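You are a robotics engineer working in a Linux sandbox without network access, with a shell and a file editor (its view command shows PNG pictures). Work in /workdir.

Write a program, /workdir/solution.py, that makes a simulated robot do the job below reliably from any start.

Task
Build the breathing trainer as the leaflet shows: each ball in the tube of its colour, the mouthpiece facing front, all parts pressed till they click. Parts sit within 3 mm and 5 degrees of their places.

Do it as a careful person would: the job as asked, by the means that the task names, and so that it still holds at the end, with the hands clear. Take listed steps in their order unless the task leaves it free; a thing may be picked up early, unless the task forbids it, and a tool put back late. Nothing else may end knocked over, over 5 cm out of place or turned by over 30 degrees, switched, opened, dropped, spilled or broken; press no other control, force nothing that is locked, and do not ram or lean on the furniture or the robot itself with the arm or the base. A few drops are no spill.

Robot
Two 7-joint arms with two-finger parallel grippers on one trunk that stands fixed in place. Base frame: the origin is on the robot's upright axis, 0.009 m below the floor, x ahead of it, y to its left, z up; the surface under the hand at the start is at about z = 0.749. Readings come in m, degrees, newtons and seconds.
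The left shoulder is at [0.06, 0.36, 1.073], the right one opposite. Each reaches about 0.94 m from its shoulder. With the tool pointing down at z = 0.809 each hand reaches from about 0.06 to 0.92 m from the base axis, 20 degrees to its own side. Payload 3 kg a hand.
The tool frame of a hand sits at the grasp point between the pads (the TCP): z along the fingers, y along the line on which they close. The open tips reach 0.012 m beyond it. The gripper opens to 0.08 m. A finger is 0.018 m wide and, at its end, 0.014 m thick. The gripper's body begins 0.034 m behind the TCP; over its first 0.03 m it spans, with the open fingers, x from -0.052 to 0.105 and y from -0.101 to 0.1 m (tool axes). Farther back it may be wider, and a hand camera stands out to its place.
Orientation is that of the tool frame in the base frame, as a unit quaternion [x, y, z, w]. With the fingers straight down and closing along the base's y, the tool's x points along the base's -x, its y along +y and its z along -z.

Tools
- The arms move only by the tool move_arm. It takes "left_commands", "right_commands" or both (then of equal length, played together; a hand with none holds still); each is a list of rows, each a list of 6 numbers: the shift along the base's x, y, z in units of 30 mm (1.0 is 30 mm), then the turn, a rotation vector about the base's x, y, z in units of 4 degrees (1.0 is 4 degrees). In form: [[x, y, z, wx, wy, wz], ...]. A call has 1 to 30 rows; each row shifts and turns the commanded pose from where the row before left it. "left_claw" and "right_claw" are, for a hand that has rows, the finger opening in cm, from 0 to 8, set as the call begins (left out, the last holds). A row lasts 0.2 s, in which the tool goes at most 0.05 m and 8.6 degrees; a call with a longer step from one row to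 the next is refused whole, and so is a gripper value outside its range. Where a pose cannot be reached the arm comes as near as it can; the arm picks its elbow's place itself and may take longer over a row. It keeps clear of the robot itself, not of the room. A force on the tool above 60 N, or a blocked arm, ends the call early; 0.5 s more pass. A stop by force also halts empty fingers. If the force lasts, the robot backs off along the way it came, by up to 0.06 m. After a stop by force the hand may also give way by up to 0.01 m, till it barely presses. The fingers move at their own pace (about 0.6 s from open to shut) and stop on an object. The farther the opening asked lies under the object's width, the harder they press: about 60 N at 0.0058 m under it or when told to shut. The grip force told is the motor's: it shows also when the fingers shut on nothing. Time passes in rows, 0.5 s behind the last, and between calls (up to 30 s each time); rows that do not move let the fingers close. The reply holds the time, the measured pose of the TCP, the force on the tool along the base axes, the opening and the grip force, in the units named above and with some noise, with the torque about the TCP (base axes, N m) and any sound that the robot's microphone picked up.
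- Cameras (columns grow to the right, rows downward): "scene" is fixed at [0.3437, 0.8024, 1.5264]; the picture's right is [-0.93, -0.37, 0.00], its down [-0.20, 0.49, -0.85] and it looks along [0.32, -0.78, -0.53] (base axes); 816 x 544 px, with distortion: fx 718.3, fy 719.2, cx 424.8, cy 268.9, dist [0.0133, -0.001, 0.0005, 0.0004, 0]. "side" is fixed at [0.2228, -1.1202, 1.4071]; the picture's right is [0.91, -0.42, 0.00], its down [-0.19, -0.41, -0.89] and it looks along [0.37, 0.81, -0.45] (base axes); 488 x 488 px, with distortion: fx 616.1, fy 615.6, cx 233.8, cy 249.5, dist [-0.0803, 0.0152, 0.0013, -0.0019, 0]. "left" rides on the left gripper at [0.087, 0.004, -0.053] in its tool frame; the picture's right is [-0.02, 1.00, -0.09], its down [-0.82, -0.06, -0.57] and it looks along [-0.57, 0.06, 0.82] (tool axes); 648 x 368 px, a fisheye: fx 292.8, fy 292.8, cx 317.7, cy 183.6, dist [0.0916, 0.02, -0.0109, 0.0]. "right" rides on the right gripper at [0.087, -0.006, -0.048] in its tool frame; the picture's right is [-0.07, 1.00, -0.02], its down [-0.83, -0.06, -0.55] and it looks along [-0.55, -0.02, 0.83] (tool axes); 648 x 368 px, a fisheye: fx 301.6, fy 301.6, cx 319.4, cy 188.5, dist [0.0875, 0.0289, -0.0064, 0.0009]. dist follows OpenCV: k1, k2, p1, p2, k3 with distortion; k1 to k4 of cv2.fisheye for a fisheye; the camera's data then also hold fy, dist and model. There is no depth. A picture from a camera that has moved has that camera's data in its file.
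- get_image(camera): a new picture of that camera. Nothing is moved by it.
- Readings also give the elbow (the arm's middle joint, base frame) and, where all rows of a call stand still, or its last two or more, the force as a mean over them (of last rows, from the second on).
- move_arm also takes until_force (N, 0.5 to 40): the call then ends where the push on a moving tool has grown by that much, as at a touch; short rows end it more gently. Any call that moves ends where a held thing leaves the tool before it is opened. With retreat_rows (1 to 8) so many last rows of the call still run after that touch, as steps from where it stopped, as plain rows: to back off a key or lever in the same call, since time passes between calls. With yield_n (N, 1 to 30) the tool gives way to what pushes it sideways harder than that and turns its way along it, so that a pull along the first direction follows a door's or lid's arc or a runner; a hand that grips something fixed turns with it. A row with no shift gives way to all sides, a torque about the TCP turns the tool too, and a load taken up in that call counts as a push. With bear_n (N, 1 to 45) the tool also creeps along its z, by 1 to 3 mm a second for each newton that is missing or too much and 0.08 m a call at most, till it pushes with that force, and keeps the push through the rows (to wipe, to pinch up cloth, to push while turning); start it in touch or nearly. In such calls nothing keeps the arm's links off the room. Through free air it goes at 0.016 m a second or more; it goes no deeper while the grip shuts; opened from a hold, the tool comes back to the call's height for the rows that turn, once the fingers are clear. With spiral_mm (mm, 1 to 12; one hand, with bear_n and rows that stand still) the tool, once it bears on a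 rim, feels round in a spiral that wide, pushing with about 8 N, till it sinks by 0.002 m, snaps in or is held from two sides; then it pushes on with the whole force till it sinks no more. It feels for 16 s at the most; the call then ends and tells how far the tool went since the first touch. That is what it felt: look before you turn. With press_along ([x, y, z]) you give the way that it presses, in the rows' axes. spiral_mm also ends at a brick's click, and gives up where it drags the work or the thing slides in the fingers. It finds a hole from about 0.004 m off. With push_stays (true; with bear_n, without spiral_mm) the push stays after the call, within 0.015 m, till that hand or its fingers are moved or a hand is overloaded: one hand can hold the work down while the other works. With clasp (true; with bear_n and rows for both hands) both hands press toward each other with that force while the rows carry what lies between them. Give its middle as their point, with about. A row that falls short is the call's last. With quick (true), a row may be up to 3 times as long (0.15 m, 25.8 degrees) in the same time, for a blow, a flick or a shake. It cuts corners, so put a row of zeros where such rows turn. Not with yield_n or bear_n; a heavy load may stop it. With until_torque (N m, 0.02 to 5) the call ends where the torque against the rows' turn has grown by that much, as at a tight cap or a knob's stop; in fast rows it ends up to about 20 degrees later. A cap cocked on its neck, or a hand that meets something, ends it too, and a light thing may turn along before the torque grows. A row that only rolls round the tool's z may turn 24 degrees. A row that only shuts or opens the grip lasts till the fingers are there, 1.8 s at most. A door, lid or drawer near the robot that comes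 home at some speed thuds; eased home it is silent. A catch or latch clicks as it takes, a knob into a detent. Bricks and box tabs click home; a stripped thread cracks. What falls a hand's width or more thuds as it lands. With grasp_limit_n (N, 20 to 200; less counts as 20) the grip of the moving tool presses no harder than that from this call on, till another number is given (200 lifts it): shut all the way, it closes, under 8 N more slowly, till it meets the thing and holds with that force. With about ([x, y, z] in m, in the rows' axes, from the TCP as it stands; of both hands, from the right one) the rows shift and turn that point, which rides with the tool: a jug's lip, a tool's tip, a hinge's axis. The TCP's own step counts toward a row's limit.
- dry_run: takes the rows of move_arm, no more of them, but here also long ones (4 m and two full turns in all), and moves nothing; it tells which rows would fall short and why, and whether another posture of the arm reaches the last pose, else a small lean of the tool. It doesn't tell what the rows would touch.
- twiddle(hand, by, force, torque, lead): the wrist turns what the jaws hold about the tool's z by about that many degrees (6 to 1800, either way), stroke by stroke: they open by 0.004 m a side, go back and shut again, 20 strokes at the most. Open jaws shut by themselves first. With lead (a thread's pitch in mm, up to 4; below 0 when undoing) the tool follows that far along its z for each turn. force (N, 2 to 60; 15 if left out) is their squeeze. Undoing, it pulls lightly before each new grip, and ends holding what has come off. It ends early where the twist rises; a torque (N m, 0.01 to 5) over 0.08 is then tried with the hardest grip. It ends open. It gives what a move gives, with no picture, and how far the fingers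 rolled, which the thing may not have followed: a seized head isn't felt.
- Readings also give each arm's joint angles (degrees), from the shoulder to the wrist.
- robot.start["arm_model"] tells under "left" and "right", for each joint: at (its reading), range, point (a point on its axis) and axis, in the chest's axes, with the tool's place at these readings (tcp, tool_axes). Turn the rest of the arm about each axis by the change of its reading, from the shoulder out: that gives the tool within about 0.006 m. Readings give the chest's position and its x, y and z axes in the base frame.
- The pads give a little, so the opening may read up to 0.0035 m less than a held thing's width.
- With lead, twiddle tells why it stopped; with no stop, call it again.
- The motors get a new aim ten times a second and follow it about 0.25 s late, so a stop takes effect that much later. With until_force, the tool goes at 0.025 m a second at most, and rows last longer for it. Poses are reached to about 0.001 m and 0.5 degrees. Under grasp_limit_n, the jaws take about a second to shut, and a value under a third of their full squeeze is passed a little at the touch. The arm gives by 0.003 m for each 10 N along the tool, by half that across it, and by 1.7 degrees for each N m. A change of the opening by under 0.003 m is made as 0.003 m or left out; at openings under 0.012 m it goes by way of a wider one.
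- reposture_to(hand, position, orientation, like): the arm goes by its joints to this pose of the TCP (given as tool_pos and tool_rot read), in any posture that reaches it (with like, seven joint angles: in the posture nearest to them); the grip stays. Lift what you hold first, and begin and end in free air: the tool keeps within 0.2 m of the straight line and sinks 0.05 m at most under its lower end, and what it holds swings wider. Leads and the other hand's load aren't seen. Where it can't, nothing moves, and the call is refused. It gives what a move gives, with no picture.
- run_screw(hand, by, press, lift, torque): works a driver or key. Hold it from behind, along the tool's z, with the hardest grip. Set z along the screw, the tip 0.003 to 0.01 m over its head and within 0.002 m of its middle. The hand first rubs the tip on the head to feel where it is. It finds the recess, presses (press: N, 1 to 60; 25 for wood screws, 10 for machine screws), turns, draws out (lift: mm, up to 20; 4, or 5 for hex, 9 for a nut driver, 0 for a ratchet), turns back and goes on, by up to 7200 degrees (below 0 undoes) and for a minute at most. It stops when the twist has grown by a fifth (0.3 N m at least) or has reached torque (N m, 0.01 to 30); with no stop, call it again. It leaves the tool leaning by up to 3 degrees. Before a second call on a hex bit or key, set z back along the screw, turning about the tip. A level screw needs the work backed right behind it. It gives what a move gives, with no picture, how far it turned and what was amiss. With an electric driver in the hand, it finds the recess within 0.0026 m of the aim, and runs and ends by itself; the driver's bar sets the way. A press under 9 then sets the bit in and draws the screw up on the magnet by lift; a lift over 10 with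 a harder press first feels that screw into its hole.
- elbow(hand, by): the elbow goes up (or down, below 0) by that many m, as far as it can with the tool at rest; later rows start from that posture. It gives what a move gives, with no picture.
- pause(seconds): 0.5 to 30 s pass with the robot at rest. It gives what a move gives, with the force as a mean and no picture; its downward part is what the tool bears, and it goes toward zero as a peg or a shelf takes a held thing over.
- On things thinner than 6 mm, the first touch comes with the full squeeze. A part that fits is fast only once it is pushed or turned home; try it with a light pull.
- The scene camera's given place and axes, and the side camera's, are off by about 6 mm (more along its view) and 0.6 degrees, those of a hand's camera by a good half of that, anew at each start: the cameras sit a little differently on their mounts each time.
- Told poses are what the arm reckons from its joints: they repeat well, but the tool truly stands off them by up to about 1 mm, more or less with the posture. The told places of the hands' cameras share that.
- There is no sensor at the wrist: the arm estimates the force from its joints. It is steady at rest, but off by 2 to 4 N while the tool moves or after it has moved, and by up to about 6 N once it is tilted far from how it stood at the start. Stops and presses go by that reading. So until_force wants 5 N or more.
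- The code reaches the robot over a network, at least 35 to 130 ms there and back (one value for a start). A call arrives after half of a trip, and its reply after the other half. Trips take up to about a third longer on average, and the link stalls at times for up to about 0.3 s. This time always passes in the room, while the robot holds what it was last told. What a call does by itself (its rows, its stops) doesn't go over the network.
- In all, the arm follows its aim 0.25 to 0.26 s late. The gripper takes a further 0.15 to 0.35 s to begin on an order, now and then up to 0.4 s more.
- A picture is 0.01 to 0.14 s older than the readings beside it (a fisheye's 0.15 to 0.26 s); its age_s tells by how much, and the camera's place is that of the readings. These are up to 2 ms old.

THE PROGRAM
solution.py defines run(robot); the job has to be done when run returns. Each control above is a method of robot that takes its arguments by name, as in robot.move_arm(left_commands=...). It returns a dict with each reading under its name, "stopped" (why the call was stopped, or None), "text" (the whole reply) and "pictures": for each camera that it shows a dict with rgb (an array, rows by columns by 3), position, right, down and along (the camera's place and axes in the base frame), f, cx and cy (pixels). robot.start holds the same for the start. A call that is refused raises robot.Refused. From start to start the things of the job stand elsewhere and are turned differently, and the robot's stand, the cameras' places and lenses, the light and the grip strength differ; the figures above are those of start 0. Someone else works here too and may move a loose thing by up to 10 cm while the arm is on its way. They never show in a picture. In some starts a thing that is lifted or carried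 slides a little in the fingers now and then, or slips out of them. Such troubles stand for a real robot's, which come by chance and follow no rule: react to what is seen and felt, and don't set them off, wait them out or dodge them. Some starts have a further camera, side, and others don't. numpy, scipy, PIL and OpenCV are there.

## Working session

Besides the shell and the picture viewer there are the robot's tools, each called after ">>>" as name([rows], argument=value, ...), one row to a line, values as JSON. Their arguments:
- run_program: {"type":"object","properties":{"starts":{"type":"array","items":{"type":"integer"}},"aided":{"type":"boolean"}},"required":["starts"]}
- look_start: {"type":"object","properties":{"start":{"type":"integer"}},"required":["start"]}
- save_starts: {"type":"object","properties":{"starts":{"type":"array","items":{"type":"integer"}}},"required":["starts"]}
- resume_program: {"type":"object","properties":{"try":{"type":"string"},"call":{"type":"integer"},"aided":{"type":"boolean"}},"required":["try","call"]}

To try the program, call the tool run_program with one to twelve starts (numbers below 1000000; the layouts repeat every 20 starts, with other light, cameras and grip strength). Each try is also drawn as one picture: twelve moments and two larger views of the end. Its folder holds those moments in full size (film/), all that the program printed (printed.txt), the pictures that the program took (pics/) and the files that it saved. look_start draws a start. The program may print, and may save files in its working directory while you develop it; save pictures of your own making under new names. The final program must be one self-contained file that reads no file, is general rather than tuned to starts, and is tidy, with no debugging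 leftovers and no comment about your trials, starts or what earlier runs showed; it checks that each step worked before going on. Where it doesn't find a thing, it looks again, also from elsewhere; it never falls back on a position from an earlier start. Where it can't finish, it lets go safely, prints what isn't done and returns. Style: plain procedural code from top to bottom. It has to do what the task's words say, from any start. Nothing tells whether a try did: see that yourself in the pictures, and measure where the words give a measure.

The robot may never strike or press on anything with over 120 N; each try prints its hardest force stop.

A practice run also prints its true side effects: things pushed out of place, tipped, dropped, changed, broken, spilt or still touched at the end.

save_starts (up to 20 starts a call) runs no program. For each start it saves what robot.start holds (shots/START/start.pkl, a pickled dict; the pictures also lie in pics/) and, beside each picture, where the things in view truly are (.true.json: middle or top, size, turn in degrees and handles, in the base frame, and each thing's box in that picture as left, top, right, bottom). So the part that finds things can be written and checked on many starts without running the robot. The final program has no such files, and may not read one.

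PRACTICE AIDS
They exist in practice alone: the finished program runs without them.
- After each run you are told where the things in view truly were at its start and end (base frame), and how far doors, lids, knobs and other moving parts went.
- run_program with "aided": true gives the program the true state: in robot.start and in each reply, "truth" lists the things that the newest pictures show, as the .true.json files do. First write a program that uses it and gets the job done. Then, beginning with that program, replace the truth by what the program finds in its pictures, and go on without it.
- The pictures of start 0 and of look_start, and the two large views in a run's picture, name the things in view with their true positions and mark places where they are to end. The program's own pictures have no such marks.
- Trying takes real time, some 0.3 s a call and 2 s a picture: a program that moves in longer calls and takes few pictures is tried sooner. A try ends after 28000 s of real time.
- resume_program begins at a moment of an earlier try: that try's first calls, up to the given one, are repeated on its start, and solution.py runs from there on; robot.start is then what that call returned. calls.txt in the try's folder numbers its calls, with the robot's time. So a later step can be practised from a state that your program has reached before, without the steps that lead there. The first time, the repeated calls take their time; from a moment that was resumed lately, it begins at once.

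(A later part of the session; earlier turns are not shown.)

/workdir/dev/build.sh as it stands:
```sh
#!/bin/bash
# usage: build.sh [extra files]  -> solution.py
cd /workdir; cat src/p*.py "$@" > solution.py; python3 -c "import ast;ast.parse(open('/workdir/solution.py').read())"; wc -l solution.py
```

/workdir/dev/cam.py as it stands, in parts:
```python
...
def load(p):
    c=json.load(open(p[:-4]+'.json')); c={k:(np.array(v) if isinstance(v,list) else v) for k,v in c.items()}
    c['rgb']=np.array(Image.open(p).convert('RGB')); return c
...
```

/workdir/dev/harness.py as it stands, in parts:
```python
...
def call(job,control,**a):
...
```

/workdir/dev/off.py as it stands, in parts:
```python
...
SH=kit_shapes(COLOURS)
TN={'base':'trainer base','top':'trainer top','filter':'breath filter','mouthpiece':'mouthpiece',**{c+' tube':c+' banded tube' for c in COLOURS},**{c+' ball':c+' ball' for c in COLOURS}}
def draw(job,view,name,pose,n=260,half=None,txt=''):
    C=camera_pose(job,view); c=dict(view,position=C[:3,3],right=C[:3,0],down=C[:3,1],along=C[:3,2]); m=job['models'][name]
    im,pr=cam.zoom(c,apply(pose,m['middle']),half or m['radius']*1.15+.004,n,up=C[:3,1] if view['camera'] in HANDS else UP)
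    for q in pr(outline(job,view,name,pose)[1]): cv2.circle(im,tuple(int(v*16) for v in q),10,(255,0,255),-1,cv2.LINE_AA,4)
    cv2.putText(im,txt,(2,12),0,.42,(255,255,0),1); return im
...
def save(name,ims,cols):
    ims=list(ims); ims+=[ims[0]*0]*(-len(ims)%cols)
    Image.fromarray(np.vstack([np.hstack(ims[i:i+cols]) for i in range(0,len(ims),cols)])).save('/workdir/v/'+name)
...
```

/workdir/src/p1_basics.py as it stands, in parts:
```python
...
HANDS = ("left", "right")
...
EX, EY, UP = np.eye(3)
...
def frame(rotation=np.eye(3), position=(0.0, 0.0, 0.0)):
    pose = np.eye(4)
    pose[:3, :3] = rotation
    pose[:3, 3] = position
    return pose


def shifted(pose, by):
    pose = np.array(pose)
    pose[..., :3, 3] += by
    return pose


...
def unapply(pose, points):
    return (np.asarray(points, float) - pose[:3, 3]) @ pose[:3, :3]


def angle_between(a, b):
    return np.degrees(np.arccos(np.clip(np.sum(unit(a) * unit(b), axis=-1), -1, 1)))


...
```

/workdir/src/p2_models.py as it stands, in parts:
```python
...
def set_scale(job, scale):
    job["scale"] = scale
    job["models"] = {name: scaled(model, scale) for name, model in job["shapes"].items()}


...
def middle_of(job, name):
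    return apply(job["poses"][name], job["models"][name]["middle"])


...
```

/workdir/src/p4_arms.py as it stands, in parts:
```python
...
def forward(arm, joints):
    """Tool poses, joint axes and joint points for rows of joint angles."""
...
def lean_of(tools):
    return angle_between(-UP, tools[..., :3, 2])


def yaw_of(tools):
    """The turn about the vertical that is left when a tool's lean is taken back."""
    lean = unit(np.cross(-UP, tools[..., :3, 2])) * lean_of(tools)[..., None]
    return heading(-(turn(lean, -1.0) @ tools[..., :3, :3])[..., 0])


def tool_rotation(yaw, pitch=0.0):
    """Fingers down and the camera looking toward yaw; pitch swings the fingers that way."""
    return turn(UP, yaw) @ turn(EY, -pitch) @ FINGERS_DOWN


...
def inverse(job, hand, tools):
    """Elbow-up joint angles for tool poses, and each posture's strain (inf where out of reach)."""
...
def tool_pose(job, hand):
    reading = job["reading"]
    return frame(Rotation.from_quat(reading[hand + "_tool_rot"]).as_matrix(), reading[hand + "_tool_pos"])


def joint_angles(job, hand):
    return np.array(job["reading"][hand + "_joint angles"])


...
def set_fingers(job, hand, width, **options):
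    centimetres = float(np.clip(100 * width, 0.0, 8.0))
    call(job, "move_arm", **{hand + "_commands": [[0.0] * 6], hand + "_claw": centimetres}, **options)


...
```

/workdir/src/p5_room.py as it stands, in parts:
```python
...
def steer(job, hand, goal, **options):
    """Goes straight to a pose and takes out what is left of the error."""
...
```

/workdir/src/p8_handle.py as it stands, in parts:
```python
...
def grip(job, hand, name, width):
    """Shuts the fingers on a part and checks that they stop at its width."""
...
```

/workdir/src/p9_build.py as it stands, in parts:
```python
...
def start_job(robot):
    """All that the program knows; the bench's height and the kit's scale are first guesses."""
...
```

```bash
cd /workdir && cat >> dev/off.py <<'E'
def loadr(run,s,pat):
    f=sorted(glob.glob(f'/workdir/runs/{run:03d}_start{s}/d{pat}*.pkl'))[0]
    job,TR,ex=pickle.load(open(f,'rb')); job['shapes']=SH; set_scale(job,job['scale']); return job,TR,ex
E
cat > /tmp/a.py <<'E'
exec(open('/workdir/dev/off.py').read())
ims=[]
for s,k in ((8,503),(8,508),(9,396),(6,501),(6,567),(7,555),(3,749),(2,859)):
    fs=sorted(glob.glob(f'/workdir/runs/014_start{s}/d*_hold*'),key=lambda f:abs(int(os.path.basename(f)[1:5])-k)); k=int(os.path.basename(fs[0])[1:5])
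    job,TR,(n,h,v)=loadr(14,s,f'{k:04d}_hold')
    e=(middle_of(job,n)-TR[TN[n]]['centre'])@tool_pose(job,h)[:3,:3]*1000
    ims.append(draw(job,v[0],n,job['poses'][n],320,.045,txt=f"{s}:{k} {e.round(0)} {angle_between(job['poses'][n][:3,2],UP):.0f}/{TR[TN[n]]['tilt']}"))
save('a.png',ims,4)
E
python3 /tmp/a.py
```

```text
(no output)
```

View /workdir/v/a.png

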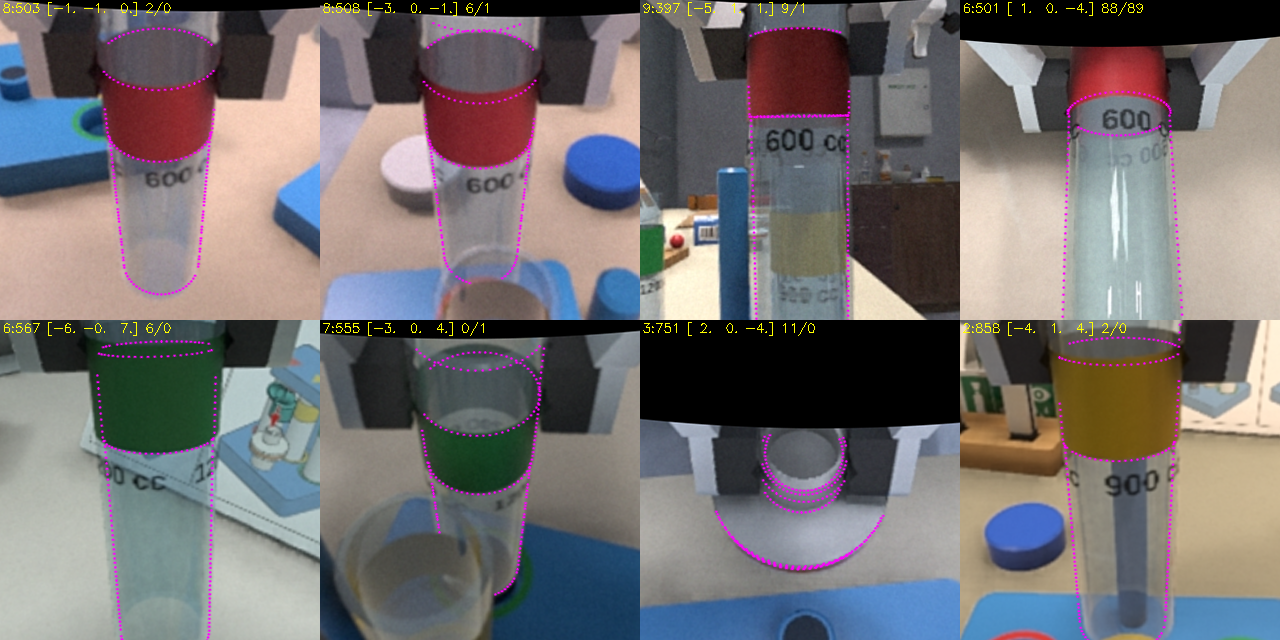

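```bash
cd /workdir && grep -B3 -A5 "held thing left" runs/014_start[1468]/trace.txt | sed 's/runs.014_start//; s/.trace.txt//' | cut -c1-150; echo; sed -n '/ 590 /,/ 800 /p' runs/014_start6/trace.txt | head -30 | cut -c1-150; echo; grep -B3 -A3 "no longer" runs/014_start[35]/trace.txt | sed 's/runs.014_start//; s/.trace.txt//' | cut -c1-150
```

```text
1- 381  inspect -> red tube 0.62 at (715.2 218.1 748.5) tilt 0 err(0.1 0.2 0.9) tilt 0/0 
1- 381  plan_route -> red tube 0.0 left handover=False at(-0.0 0.0 97.1) (715.1 218.2 845.5) lean 0 yaw -45 [5s]
1- 394   check_hold -> red tube 0.67 w30.1 f67 err(1.0 -0.9 0.1) tilt 2/0 
1: 396    stopped row 4 (left hand): the held thing left the tool; the commanded pose i (714.7 217.8 966.9)
1- 396    !! EXC in line_up Setback('the left hand was stopped on its way') ['line_up', 'travel']
1- 396 recover 
1- 396 fit_part red tube
1- 408  inspect -> red tube 0.61 at (714.7 216.3 748.0) tilt 0 err(-0.4 0.4 0.4) tilt 0/0 
1- 408  plan_route -> red tube 0.0 left handover=False at(0.0 0.0 97.1) (714.6 216.4 845.1) lean 0 yaw -75 [5s]
--
4- 239  plan_route -> base 0.4 right handover=False at(-0.0 46.4 104.2) (769.4 -17.7 853.8) lean 0 yaw 118 
4- 252   check_hold -> base 0.77 w12.9 f32 err(0.6 -0.1 -0.8) tilt 1/0 yaw -2/-2 
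4- 252  put_down right
4: 254   stopped row 7 (right hand): the held thing left the tool; the commanded pose  (750.2 -27.9 926.1)
4- 254   !! EXC in put_down Setback('the right hand was stopped on its way') ['put_down', 'travel']
4- 254 recover 
4- 255 bring_base 
4- 276  inspect -> base 0.83 at (739.3 -78.9 749.5) tilt 0 err(0.3 -0.9 0.3) tilt 0/0 yaw -21/-21 
4- 276  plan_route -> base 0.4 right handover=False at(0.0 46.4 104.2) (755.7 -35.5 853.7) lean 0 yaw 99 
--
6- 549  plan_route -> green tube 0.4 right handover=False at(0.0 -0.0 94.2) (829.0 -26.1 840.2) lean 20 yaw 45 [5s]
6- 567   check_hold -> green tube 0.66 w29.3 f62 err(5.8 5.2 -4.6) tilt 6/0 
6- 569    heard thud [-1, 0]
6: 569    stopped row 9 (right hand): the held thing left the tool; the commanded pose  (801.4 -25.9 995.8)
6- 569    !! EXC in line_up Setback('the right hand was stopped on its way') ['line_up', 'travel']
6- 569 recover 
6- 569 fit_part green tube
6- 590  inspect -> green tube 0.41 at (787.8 7.2 759.9) tilt 90 err(-17.6 6.3 -12.2) tilt 90/76 
6- 634  inspect -> green tube 0.28 at (602.4 575.7 853.9) tilt 180 err(-150.6 562.7 28.1) tilt 180/76 

 590  inspect -> green tube 0.41 at (787.8 7.2 759.9) tilt 90 err(-17.6 6.3 -12.2) tilt 90/76 
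 634  inspect -> green tube 0.28 at (602.4 575.7 853.9) tilt 180 err(-150.6 562.7 28.1) tilt 180/76 
 654  inspect -> green tube 0.23 at (573.5 506.7 745.6) tilt 0 err(-179.5 493.7 27.3) tilt 0/76 
 769  inspect -> green tube 0.42 at (781.3 522.5 760.6) tilt 90 err(43.2 561.2 -11.4) tilt 90/76 
 769  plan_route -> green tube 5.6 left handover=True at(0.0 0.0 53.3) (796.0 573.7 760.6) lean 0 yaw 74 [12s]
 775   !! EXC in pick Setback('the green tube is no longer where it was') ['pick']
 775 recover 
 776 fit_part green tube
 797  inspect -> green tube 0.32 at (963.6 544.0 854.1) tilt 180 err(210.6 531.0 28.4) tilt 180/76 
 886  inspect -> green tube 0.41 at (962.7 523.0 763.6) tilt 90 err(207.7 456.2 -8.4) tilt 90/76 
 929  plan_route -> green tube NONE 
 929  move_aside green tube
 944   inspect -> green tube 0.40 at (963.0 523.2 764.9) tilt 90 err(208.0 456.5 -7.1) tilt 90/76 
 986   inspect -> green tube 0.26 at (670.6 56.0 760.0) tilt 90 err(-33.0 21.7 -12.0) tilt 90/76 
1008   inspect -> green tube 0.34 at (790.7 4.7 759.9) tilt 90 err(-15.3 1.3 -12.1) tilt 90/76 
1074   inspect -> green tube 0.20 at (699.4 649.3 745.8) tilt 0 err(-53.6 636.3 27.6) tilt 0/76 
1095   inspect -> green tube 0.31 at (976.0 495.9 854.7) tilt 180 err(223.0 482.9 28.9) tilt 180/76 
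1162   inspect -> green tube 0.39 at (962.0 523.3 764.2) tilt 90 err(207.2 456.5 -7.8) tilt 90/76 
1162   plan_route -> green tube NONE 
1162  make_room green tube
1162   !! EXC in make_room Setback('there is no way to get at the green tube') ['make_room']
1162 recover 
1163 fit_part green tube
1173  inspect -> green tube 0.39 at (961.7 523.5 765.6) tilt 90 err(207.0 456.7 -6.4) tilt 90/76 
1220  inspect -> green tube 0.28 at (790.4 5.5 761.6) tilt 90 err(-15.4 2.5 -10.4) tilt 90/76 
1241  inspect -> green tube 0.32 at (791.2 5.6 760.7) tilt 90 err(-13.1 8.6 -11.3) tilt 90/76 
1358  inspect -> green tube 0.38 at (784.4 532.8 760.6) tilt 90 err(46.2 571.5 -11.4) tilt 90/76 
1358  !! EXC in fit_part Setback('the green tube is not to be seen') ['fit_part', 'fetch', 'locate']
1358 recover 
1359 fit_part green tube

3- 689 fit_part filter
3- 700  inspect -> filter 0.63 at (648.2 -224.2 740.4) tilt 0 err(0.1 -0.2 -0.1) tilt 0/0 
3- 700  plan_route -> filter 1.9 right handover=False at(0.0 0.0 50.1) (648.1 -224.2 790.4) lean 30 yaw -45 [9s]
3: 707   !! EXC in pick Setback('the filter is no longer where it was') ['pick']
3- 707 recover 
3- 708 fit_part filter
3- 730  inspect -> filter 0.54 at (606.9 -192.7 740.4) tilt 0 err(-0.1 0.3 -0.0) tilt 0/0 
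--
5- 191  move_aside green tube
5- 201   inspect -> green tube 0.69 at (542.6 24.2 750.8) tilt 90 err(-0.0 1.0 -0.2) tilt 90/90 
5- 201   plan_route -> green tube 2.2 left handover=False at(0.0 0.0 73.6) (604.6 63.8 750.8) lean 0 yaw -147 [7s]
5: 211    !! EXC in pick Setback('the green tube is no longer where it was') ['pick']
5- 211 recover 
5- 212 bring_base 
5- 212  move_aside green tube
```

```bash
cd /workdir && cat > dev/x_ball.py <<'E'


def run(robot):
    job=start_job(robot); h='right'
    def T(n='red ball'):
        r=call(job,'get_image',camera='scene'); return next((np.array(t['centre']) for t in r['truth'] if t['name']==n),None)
    job['bench']=T()[2]-.011
    for height,pace in ((.02,0),(.02,.01),(.02,.02),(.13,0),(.13,.01),(.04,.03)):
        b=T()
        if b is None or b[2]<.7: break
        t=frame(tool_rotation(0),b+.006*UP); set_fingers(job,h,.04); steer(job,h,shifted(t,.1*UP)); steer(job,h,t); grip(job,h,'ball',.0215)
        steer(job,h,shifted(t,.1*UP)); a=frame(tool_rotation(0),(.72,-.40,job['bench']+.017+height)); steer(job,h,shifted(a,.03*UP)); steer(job,h,a)
        a[:3,:3]=tool_rotation(90); steer(job,h,a)
        r=call(job,'move_arm',right_commands=[[0,pace/.03,0,0,0,0]]*6,right_claw=3.0); out=[]
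        for k in range(4):
            p=T(); out.append((round(job['reading']['time']-r['time'],1),None if p is None else p[:2].tolist())); call(job,'pause',seconds=.5+k)
        print(height,pace,out)
E
dev/build.sh dev/x_ball.py
```

```text
1921 solution.py
```

>>> run_program(starts=[3], aided=true)

```text
start 3: the program ran to its end; ended at 172 s after 116 calls; force stops 0; side effects: none; picture: runs/015_start3/film.png
truly, at the start (base frame, m): trainer base middle [0.821, -0.06, 0.799], turned -10.0 degrees; red ball middle [0.729, -0.257, 0.751], turned 142.0 degrees; yellow ball middle [0.804, -0.199, 0.761], turned 41.0 degrees; green ball middle [0.831, -0.231, 0.761], turned -140.0 degrees; red banded tube middle [0.607, 0.243, 0.755], turned -4.0 degrees; yellow banded tube middle [0.8, 0.086, 0.794], turned -108.0 degrees; green banded tube middle [0.624, 0.094, 0.755], turned 62.0 degrees; trainer top middle [0.608, -0.095, 0.75], turned 117.0 degrees; breath filter middle [0.648, -0.224, 0.765], turned 18.0 degrees; mouthpiece middle [0.826, -0.391, 0.767], turned -47.0 degrees; burn gel box middle [0.601, -0.459, 0.756], turned -56.0 degrees; white dust cap middle [0.574, 0.352, 0.748], turned -69.0 degrees; ball holder middle [0.831, -0.231, 0.746], turned -51.0 degrees; cold pack box middle [0.71, -0.553, 0.759], turned -85.0 degrees; blue eye cup middle [0.574, 0.44, 0.76], turned -146.0 degrees; blue dust cap middle [0.691, 0.375, 0.748], turned -70.0 degrees
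truly, at the end (base frame, m): trainer base middle [0.821, -0.06, 0.799], turned -10.0 degrees; red ball middle [0.721, -0.377, 0.751], turned -45.0 degrees; yellow ball middle [0.804, -0.199, 0.761], turned 41.0 degrees; green ball middle [0.831, -0.231, 0.761], turned -140.0 degrees; red banded tube middle [0.607, 0.243, 0.755], turned -4.0 degrees; yellow banded tube middle [0.8, 0.086, 0.794], turned -108.0 degrees; green banded tube middle [0.624, 0.094, 0.755], turned 62.0 degrees; trainer top middle [0.608, -0.095, 0.75], turned 117.0 degrees; breath filter middle [0.648, -0.224, 0.765], turned 18.0 degrees; mouthpiece middle [0.826, -0.391, 0.767], turned -47.0 degrees; ball holder middle [0.831, -0.231, 0.746], turned -51.0 degrees; burn gel box middle [0.601, -0.459, 0.756], turned -56.0 degrees; foil blanket box middle [0.811, -0.494, 0.754], turned -108.0 degrees; cold pack box middle [0.71, -0.553, 0.759], turned -85.0 degrees; leaflet middle [1.041, -0.052, 0.873], turned -86.0 degrees; white dust cap middle [0.574, 0.352, 0.748], turned -69.0 degrees
truly, parts that move: brown carton left top flap turns from 90 (shut) to 0 (open) degrees: 0 at the start, 0 to 0 on the way, 0 at the end; brown carton left wall turns from 90 (shut) to 0 (open) degrees: 2 at the start, 2 to 2 on the way, 2 at the end
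0.02 0 [(0.0, [0.72, -0.4]), (1.3, [0.72, -0.4]), (3.6, [0.72, -0.4]), (6.8, [0.72, -0.4])]
0.02 0.01 [(0.0, [0.72, -0.394]), (1.3, [0.72, -0.394]), (3.5, [0.72, -0.394]), (6.8, [0.72, -0.394])]
0.02 0.02 [(0.0, [0.719, -0.381]), (1.2, [0.719, -0.381]), (3.5, [0.719, -0.381]), (6.9, [0.719, -0.381])]
0.13 0 [(0.0, [0.72, -0.4]), (1.2, [0.72, -0.4]), (3.5, [0.72, -0.4]), (6.7, [0.72, -0.4])]
0.13 0.01 [(0.0, [0.721, -0.385]), (1.3, [0.721, -0.385]), (3.5, [0.721, -0.385]), (6.8, [0.721, -0.385])]
0.04 0.03 [(0.0, [0.721, -0.377]), (1.2, [0.721, -0.377]), (3.5, [0.721, -0.377]), (6.8, [0.721, -0.377])]
```

```bash
cd /workdir && cat > dev/slip.py <<'E'
exec(open('/workdir/dev/off.py').read())
run=int(sys.argv[1])
for d in sorted(glob.glob(f'/workdir/runs/{run:03d}_*')):
    out=d.split('start')[1]; last=None; plan=None
    for f in sorted(glob.glob(d+'/d*_hold_*.pkl')+glob.glob(d+'/d*_plan_*.pkl')):
        job,TR,(n,h,v)=pickle.load(open(f,'rb')); k=int(os.path.basename(f)[1:5]); t=TR[TN[n]]
        if 'plan' in f: plan=np.array(t['centre']); continue
        if k-t['n']>3: plan=None; continue
        c=unapply(tool_pose(job,h),t['centre'])*1000
        if plan is not None: out+=f" |{k} {n[0]+n.split()[-1][:2]} {round((t['centre']-plan)[2]*1000-40)}"
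        elif last and last[:2]==(n,h) and k-last[3]<12: out+=f",{np.linalg.norm(c-last[2]):.0f}"
        last=(n,h,c,k); plan=None
    print(out)
E
python3 dev/slip.py 14; python3 - <<'E'
import pickle
for s in range(20):
    p=pickle.load(open(f'/workdir/shots/{s}/start.pkl','rb'))['pictures']; print(s,[round(x,1) for x in p['scene']['position']],round(p['scene']['f']),end='; ')
E
```

```text
0 |216 rtu 0,1 |252 bba -1,1 |304 ytu 0,1,1 |393 rtu 0,1,1 |455 gtu 0,1,1 |512 yba 0,1,1
1 |218 tto 0,0 |254 bba -1,1 |301 ytu 0,1,1 |394 rtu 0 |421 rtu 1,1,1 |479 gtu 0,1,1 |541 yba 0,1,0
2 |216 tto -1 |359 bba 1,1 |407 bba -32,23 |438 bba -1,1 |487 bba 0,1 |536 bba 1,1 |584 bba 0,0 |631 bba 1,1 |679 bba 1,1 |728 bba -1,0 |775 bba 0,1 |828 ytu -1,1,1,1,0,1,1 |984 ytu 0,1 |1047 ytu -1
3 |218 tto -1,1 |255 bba 1,1 |307 ytu 0,1,1 |364 rtu 1,1,1 |422 gtu 1,1,1 |510 yba 1,1,1 |558 rba 0,1,1 |607 gba 1,1,0 |654 tto -2,1,1 |744 ffi -1,1,1,1,0,1,0
4 |216 rtu 0,0 |252 bba 1 |290 bba 0,1 |342 ytu -1,1,1 |424 rtu -15,0,1 |490 gtu -1,1,1 |559 yba -1,1,1 |607 rba -1,3,1 |654 gba 0,1,0 |706 tto 0,1,0 |769 ffi 0,0,1 |834 mmo -1,0,1
5 |248 gtu 1,1 |284 bba 0,1 |331 ytu 0,1,1 |420 rtu 0,1,1 |502 gtu 1,0,0 |584 yba 1,1,1
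6 |287 rtu 0,1 |323 ffi -2 |359 bba 0,0 |440 ytu 0,1,1 |501 rtu -1,0,0 |567 gtu -1
7 |214 ytu 1,2 |254 bba 1,1 |315 bba 0,1 |365 ytu 0,1,1 |452 rtu 0,1,1 |547 gtu 0,1,0 |614 yba -1,1,0 |663 rba -1,1,1 |711 gba 0,1,1
8 |214 bba -1,1 |420 ytu 0,1,1 |503 rtu 1,1,1,1 |597 rtu 0,1,1 |714 rtu 0,1,1 |802 gtu 0,1,1 |869 yba 0,1,1
9 |215 rtu 0,0 |252 bba 0,1 |305 ytu 0,1,0 |391 rtu 0,1,1,1,0 |486 rtu 0,1,1 |550 gtu 0,1,1 |609 yba 1,1,0
0 [np.float64(0.3), np.float64(0.8), np.float64(1.5)] 718; 1 [np.float64(0.7), np.float64(-0.7), np.float64(1.4)] 564; 2 [np.float64(0.7), np.float64(0.4), np.float64(1.5)] 718; 3 [np.float64(0.2), np.float64(-1.0), np.float64(1.5)] 740; 4 [np.float64(0.9), np.float64(0.5), np.float64(1.5)] 616; 5 [np.float64(0.6), np.float64(-0.7), np.float64(1.4)] 691; 6 [np.float64(0.3), np.float64(-1.1), np.float64(1.5)] 711; 7 [np.float64(1.1), np.float64(0.2), np.float64(1.5)] 509; 8 [np.float64(0.3), np.float64(-0.9), np.float64(1.4)] 557; 9 [np.float64(0.2), np.float64(-0.7), np.float64(1.8)] 740; 10 [np.float64(0.1), np.float64(-0.7), np.float64(1.7)] 718; 11 [np.float64(0.6), np.float64(-0.8), np.float64(1.4)] 567; 12 [np.float64(0.6), np.float64(-0.8), np.float64(1.4)] 582; 13 [np.float64(0.4), np.float64(0.5), np.float64(1.6)] 701; 14 [np.float64(0.9), np.float64(-0.7), np.float64(1.6)] 532; 15 [np.float64(1.1), np.float64(-0.4), np.float64(1.5)] 592; 16 [np.float64(0.7), np.float64(-0.7), np.float64(1.5)] 600; 17 [np.float64(0.5), np.float64(0.4), np.float64(1.6)] 718; 18 [np.float64(0.3), np.float64(-1.0), np.float64(1.6)] 740; 19 [np.float64(0.5), np.float64(-0.6), np.float64(1.6)] 714; 
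```

```bash
cd /workdir && tail -24 runs/014_start2/trace.txt | cut -c1-150; echo; tail -26 runs/014_start4/trace.txt | cut -c1-250; echo;  grep -h "dry\|reposture" runs/014_start*/trace.txt | cut -c1-260; sed -n '/ 744 /,/ 765 /p' runs/014_start3/trace.txt | head -12 | cut -c1-150
```

```text
 984   check_hold -> yellow tube 0.67 w29.7 f23 err(-0.9 -0.3 -0.6) tilt 1/0 
 987    stopped row 3 (right hand): the force on the tool changed by as much as was a (676.7 58.3 955.3)
 987    !! EXC in line_up Setback('the right hand was stopped on its way') ['line_up', 'travel', 'steer']
 987 recover 
 987  put_down right
 992   check_hold -> yellow tube 0.61 w29.7 f23 err(0.5 1.5 -0.7) tilt 1/1 
 996   stopped row 8 (right hand): the force on the tool changed by as much as was a (660.8 -148.8 836.3)
 999 fit_part yellow tube
1010  inspect -> yellow tube 0.57 at (660.2 -151.3 741.5) tilt 0 err(0.2 0.7 0.4) tilt 0/0 
1010  plan_route -> yellow tube 0.0 right handover=False at(-0.0 0.0 94.4) (660.2 -151.3 835.9) lean 0 yaw 0 [4s]
1022   stopped row 4 (right hand): the held thing left the tool; the commanded pose  (660.5 -151.7 875.1)
1022   !! EXC in pick Setback('the right hand was stopped on its way') ['pick', 'steer']
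1022 recover 
1023 fit_part yellow tube
1034  inspect -> yellow tube 0.55 at (659.3 -158.4 741.6) tilt 0 err(-0.7 0.6 0.5) tilt 0/0 
1034  plan_route -> yellow tube 0.0 right handover=False at(0.0 -0.0 94.4) (659.3 -158.4 836.0) lean 0 yaw 165 [4s]
1047   check_hold -> yellow tube 0.65 w29.7 f23 err(-1.0 -0.1 -0.3) tilt 2/0 
1050    stopped row 3 (right hand): the force on the tool changed by as much as was a (675.8 58.3 955.8)
1050    !! EXC in line_up Setback('the right hand was stopped on its way') ['line_up', 'travel', 'steer']
1050 recover 
1050  put_down right
   0   !! EXC in put_down SystemError('abort') ['put_down', 'travel', 'in_reach', 'call']
   1 FINAL
   1 cpu 168

 794  insert -> True 
 806  is_seated -> filter True 0.63 err(0.9 -0.4 -0.7) tilt 0/0 
 806 fit_part mouthpiece
 821  inspect -> mouthpiece 0.72 at (589.8 -285.0 750.1) tilt 0 err(-1.0 0.2 0.7) tilt 0/0 yaw -66/-66 
 821  plan_route -> mouthpiece 0.4 right handover=False at(0.0 -15.8 37.5) (575.3 -291.3 787.6) lean 20 yaw 24 
 834   check_hold -> mouthpiece 0.54 w29.4 f32 err(-1.7 -0.4 0.3) tilt 1/0 yaw -66/-67 
 839    check_hold -> mouthpiece 0.63 w29.4 f32 err(-1.6 -0.1 0.3) tilt 0/1 yaw -91/-92 
 839    check_base -> True 0.73 err(0.3 -0.3 -0.5) tilt 0/0 yaw -91/-91 
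 842    check_hold -> mouthpiece 0.59 w29.4 f32 err(-1.6 -0.4 -0.1) tilt 1/1 yaw -91/-91 
 842    check_base -> True 0.73 err(0.2 0.2 -0.7) tilt 0/0 yaw -90/-91 
 843   line_up -> right(588.2 -59.4 848.6) lean 21 yaw 1 
 844   stopped row 6 (right hand): the force on the tool changed by as much as was a (588.1 -58.9 863.8)
 850   press -> limit 12 above lowest 5.5 f 0 
 851   stopped row 3 (right hand): it sank and bears again, or is held from two side (587.1 -58.7 853.4)
 851   !! move_arm spiral
 865   press -> limit 50.0 above lowest 1.1 f 4 
 867   check_hold -> mouthpiece 0.45 w27.7 f32 err(3.4 -0.9 -3.3) tilt 5/4 yaw -90/-91 
 871  insert -> False 
 887   stopped row 12 (right hand): the force on the tool changed by as much as was  (611.3 -58.1 865.9)
 892    heard snap [1, 17]
 898   press -> limit 53.0 above lowest 1.2 f 1 
 899  press_home -> True 
 910  is_seated -> mouthpiece True 0.56 err(0.6 -0.6 -0.2) tilt 0/0 yaw -91/-90 
 910 recover 
 915 FINAL yellowt(-0.7 -0.3 -0.6) tilt 0/0 redtube(0.1 0.1 -0.6) tilt 0/0 greentu(-0.5 -0.6 -0.6) tilt 0/0 yellowb(0.3 -1.3 0.1) redball(0.1 -0.9 0.1) greenba(-0.5 0.4 0.1) top(0.1 -0.5 0.1) tilt 0/0 yaw -91/-91 filter(-0.4 -0.3 -0.2) tilt 0/0 mouth
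 915 cpu 137

 604  dry right hand would fall short: row 9 (row 9: joint 1 at its end (1 is at the shoulder); short by 0.008 m and 5.0 degrees; another posture of the arm reaches the last pose) [ 150.2  -81.5  -96.3  119.2 -115.8   81.1   93.5]
 606  !! reposture_to 
 778   dry left hand would fall short: row 9, 10, 11, 12, 13, 14, 16 (row 9: joint 1 at its end (1 is at the shoulder); short by 0.009 m and 1.0 degrees; another posture of the arm reaches the last pose) [ 163.6  -55.7 -113.1  103.7  -74.8   59.9   80. ]
 780   !! reposture_to 
 744   check_hold -> filter 0.57 w21.3 f36 err(-0.7 0.2 0.6) tilt 0/1 
 751    check_hold -> filter 0.56 w21.3 f36 err(-0.0 -0.3 4.1) tilt 11/0 
 751    check_base -> True 0.88 err(-0.7 -0.2 0.3) tilt 0/0 yaw -90/-90 
 751    check_base -> True 0.88 err(-0.7 -0.2 0.3) tilt 0/0 yaw -90/-90 
 756    check_hold -> filter 0.57 w21.3 f36 err(-0.7 0.5 6.8) tilt 1/10 
 756    check_base -> True 0.88 err(-0.6 -0.3 0.3) tilt 0/0 yaw -90/-90 
 759    !! EXC in line_up Setback('the right hand falls short of a pose') ['line_up', 'steer']
 759 recover 
 760  put_down right
 766   check_hold -> filter 0.57 w21.3 f35 err(-0.2 -0.2 7.8) tilt 2/9 
 770   stopped row 3 (right hand): the force on the tool changed by as much as was a (612.9 -260.7 793.2)
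 770   !! EXC in put_down Setback('something is in the way on the bench') ['put_down']
```

```bash
cd /workdir && cat > dev/post.py <<'E'
exec(open('/workdir/dev/off.py').read())
run=int(sys.argv[1])
for d in sorted(glob.glob(f'/workdir/runs/{run:03d}_*')):
    out=[];N=0
    for f in sorted(glob.glob(d+'/d*.pkl')):
        job,TR,ex=pickle.load(open(f,'rb')); k=os.path.basename(f)[1:-4]; N+=1
        for h in HANDS:
            q=joint_angles(job,h); m=inverse(job,h,tool_pose(job,h))[0][0]
            e=forward(job['arms'][h],np.array([q,m]))[2][:,3]
            if np.linalg.norm(e[0]-e[1])>.1 or abs(q[0]-m[0])>60: out.append((abs(q[0]-m[0]),f"{k} {h} {q.round(0).astype(int)} vs {m.round(0).astype(int)} elbow {e[0].round(2)} {e[1].round(2)}"))
    print(d.split('start')[1],len(out),'/',N,*[o[1] for o in sorted(out)[-2:]],sep=' | ')
E
python3 dev/post.py 14; python3 - <<'E'
exec(open('/workdir/dev/off.py').read())
for k in ('0987','1050'):
    job,TR,ex=loadr(14,2,k); print(job['reading']['text'][:900]); print(lean_of(tool_pose(job,'right')),yaw_of(tool_pose(job,'right')),job['poses']['base'][:3,3],TR['trainer base'])
E
```

```text
0 | 0 | / | 52
1 | 24 | / | 47 | 0565_seated_yellow_ball right [ 78  43 -46  98  21  48  68] vs [ 42  32  -4  98 -17  48  90] elbow [ 0.17 -0.12  1.26] [ 0.24 -0.2   1.3 ] | 0781_exc right [ 43  32 -54  96  28  66 -18] vs [-2 21  0 97  0 62 -2] elbow [ 0.26 -0.27  1.32] [ 0.25 -0.37  1.34]
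2 | 25 | / | 95 | 0987_exc left [ 25 -48 -42 155 -32  68   8] vs [-19 -36   0 157   0  59 -20] elbow [-0.09  0.49  1.33] [-0.05  0.32  1.38] | 0984_hold_yellow_tube left [ 25 -48 -42 155 -32  68   8] vs [-19 -36   0 157   0  59 -19] elbow [-0.09  0.49  1.33] [-0.05  0.32  1.38]
3 | 23 | / | 72 | 0364_hold_red_tube left [-42  38  45 132 -96  22 -99] vs [  22   26   -8  143    1   -9 -170] elbow [0.28 0.47 1.29] [0.26 0.29 1.32] | 0759_exc right [   2   33   30  120 -100   41  -52] vs [ 68  37 -42 121 -74   9 -54] elbow [ 0.29 -0.31  1.3 ] [ 0.2  -0.16  1.29]
4 | 70 | / | 71 | 0777_hold_filter left [-101  -45  140  111   11   13 -134] vs [  55   37  -19  109  -37   17 -100] elbow [0.17 0.11 1.25] [0.23 0.17 1.28] | 0769_hold_filter left [-104  -55  150   87   10   21 -141] vs [  60   50  -13   86  -23   23 -121] elbow [0.18 0.08 1.2 ] [0.22 0.11 1.21]
5 | 46 | / | 50 | 0571_inspect_yellow_ball right [ 155  -85  -98   61  -82   85 -124] vs [  12   54    0   66    0   60 -148] elbow [ 0.38 -0.42  1.09] [ 0.36 -0.3   1.19] | 0571_plan_yellow_ball right [ 155  -85  -98   61  -82   85 -124] vs [  12   54    0   66    0   60 -148] elbow [ 0.38 -0.42  1.09] [ 0.36 -0.3   1.19]
6 | 19 | / | 58 | 0478_seated_yellow_tube left [ 85  31 -48 132  17   4  30] vs [ 47  21 -17 128 -54  11  84] elbow [0.14 0.16 1.32] [0.2  0.24 1.34] | 0537_seated_red_tube left [ 87  32 -48 133  32   3  15] vs [ 47  20 -19 130 -57   9  85] elbow [0.13 0.15 1.31] [0.2  0.25 1.34]
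7 | 76 | / | 86 | 0351_inspect_yellow_tube left [-146   54  131  155  -40   72   14] vs [-19 -36   0 157   0  59 -19] elbow [-0.09  0.54  1.3 ] [-0.05  0.32  1.38] | 0351_plan_yellow_tube left [-146   54  131  155  -40   72   14] vs [-19 -36   0 157   0  59 -19] elbow [-0.09  0.54  1.3 ] [-0.05  0.32  1.38]
8 | 71 | / | 68 | 0726_hold_red_tube left [ 142  -61 -106   84    3   68  -55] vs [  2  34   9  81  54  84 -80] elbow [0.34 0.48 1.2 ] [0.3  0.34 1.29] | 0747_hold_red_tube left [ 164  -62 -123   91  -39   48  -55] vs [ 23  42   7  93  22  42 -89] elbow [0.37 0.38 1.18] [0.31 0.24 1.25]
9 | 52 | / | 61 | 0330_hold_yellow_tube left [-148   53  134  154  -37   72   13] vs [-19 -37   0 157   0  60 -19] elbow [-0.09  0.53  1.31] [-0.06  0.32  1.38] | 0335_hold_yellow_tube left [-148   53  134  154  -37   72   13] vs [-19 -37   0 157   0  60 -19] elbow [-0.09  0.53  1.31] [-0.06  0.32  1.38]
time: 1502.3
left_tool_pos: [0.3798, 0.4708, 1.0418]
left_tool_rot: [0.002, 1.0, -0.003, -0.003]
left_ft_force: [-1.6, -0.7, -0.8]
left_ft_torque: [0.41, -0.13, 0.01]
left_grip_width: 0.0801
left_grasp_force: 0.1
left_joint angles: [25.3, -47.7, -41.8, 155.3, -31.9, 67.8, 7.5]
left_elbow: [-0.09, 0.492, 1.331]
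right_tool_pos: [0.6767, 0.0583, 0.9553]
right_tool_rot: [0.999, 0.039, 0.007, -0.003]
right_ft_force: [-0.5, -0.5, 0.6]
right_ft_torque: [-0.09, 0.02, -0.18]
right_grip_width: 0.0297
right_grasp_force: 23.2
right_joint angles: [22.5, 43.1, 16.8, 73.7, -12.8, 64.2, -144.0]
right_elbow: [0.3038, -0.233, 1.25]
right joints allow a turn about the tool's z of: [280.0, -70.0]
chest position: [0.0, 0.0001, 1.0731]
chest axes: [[1.0, 0.0, -0.0001], [0.0, 1.0, -0.0001], [0.0001, 0.0001, 1.0]]
stopped in row 3 (right hand): the force on the tool changed by as much as was asked; the commande
0.8728950880271941 -175.5287262077074 [0.661 0.057 0.741] {'name': 'trainer base', 'centre': [0.647, 0.053, 0.8], 'size': [0.145, 0.116, 0.119], 'yaw': -91.0, 'tilt': 0, 'foot_top_z': [0.741, 0.86], 'n': 984}
time: 1605.4
left_tool_pos: [0.3797, 0.4707, 1.0419]
left_tool_rot: [0.002, 1.0, -0.003, -0.003]
left_ft_force: [0.6, -1.9, 0.3]
left_ft_torque: [0.54, 0.1, -0.09]
left_grip_width: 0.0801
left_grasp_force: 0.0
left_joint angles: [25.1, -47.6, -41.6, 155.4, -31.7, 67.7, 7.4]
left_elbow: [-0.09, 0.4909, 1.3321]
right_tool_pos: [0.6758, 0.0583, 0.9558]
right_tool_rot: [0.999, 0.037, 0.011, -0.004]
right_ft_force: [-0.1, 0.4, 2.2]
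right_ft_torque: [-0.08, -0.08, -0.07]
right_grip_width: 0.0297
right_grasp_force: 23.4
right_joint angles: [19.4, 43.3, 21.2, 74.5, -16.4, 63.9, -142.0]
right_elbow: [0.3069, -0.241, 1.2501]
right joints allow a turn about the tool's z of: [280.0, -70.0]
chest position: [-0.0001, 0.0, 1.0731]
chest axes: [[1.0, 0.0, 0.0], [0.0, 1.0, 0.0], [0.0, 0.0, 1.0]]
stopped in row 3 (right hand): the force on the tool changed by as much as was asked; the commanded pose now l
1.3416212084212717 -175.75780720667709 [0.661 0.057 0.741] {'name': 'trainer base', 'centre': [0.647, 0.053, 0.8], 'size': [0.145, 0.116, 0.119], 'yaw': -91.0, 'tilt': 0, 'foot_top_z': [0.741, 0.86], 'n': 1047}
```

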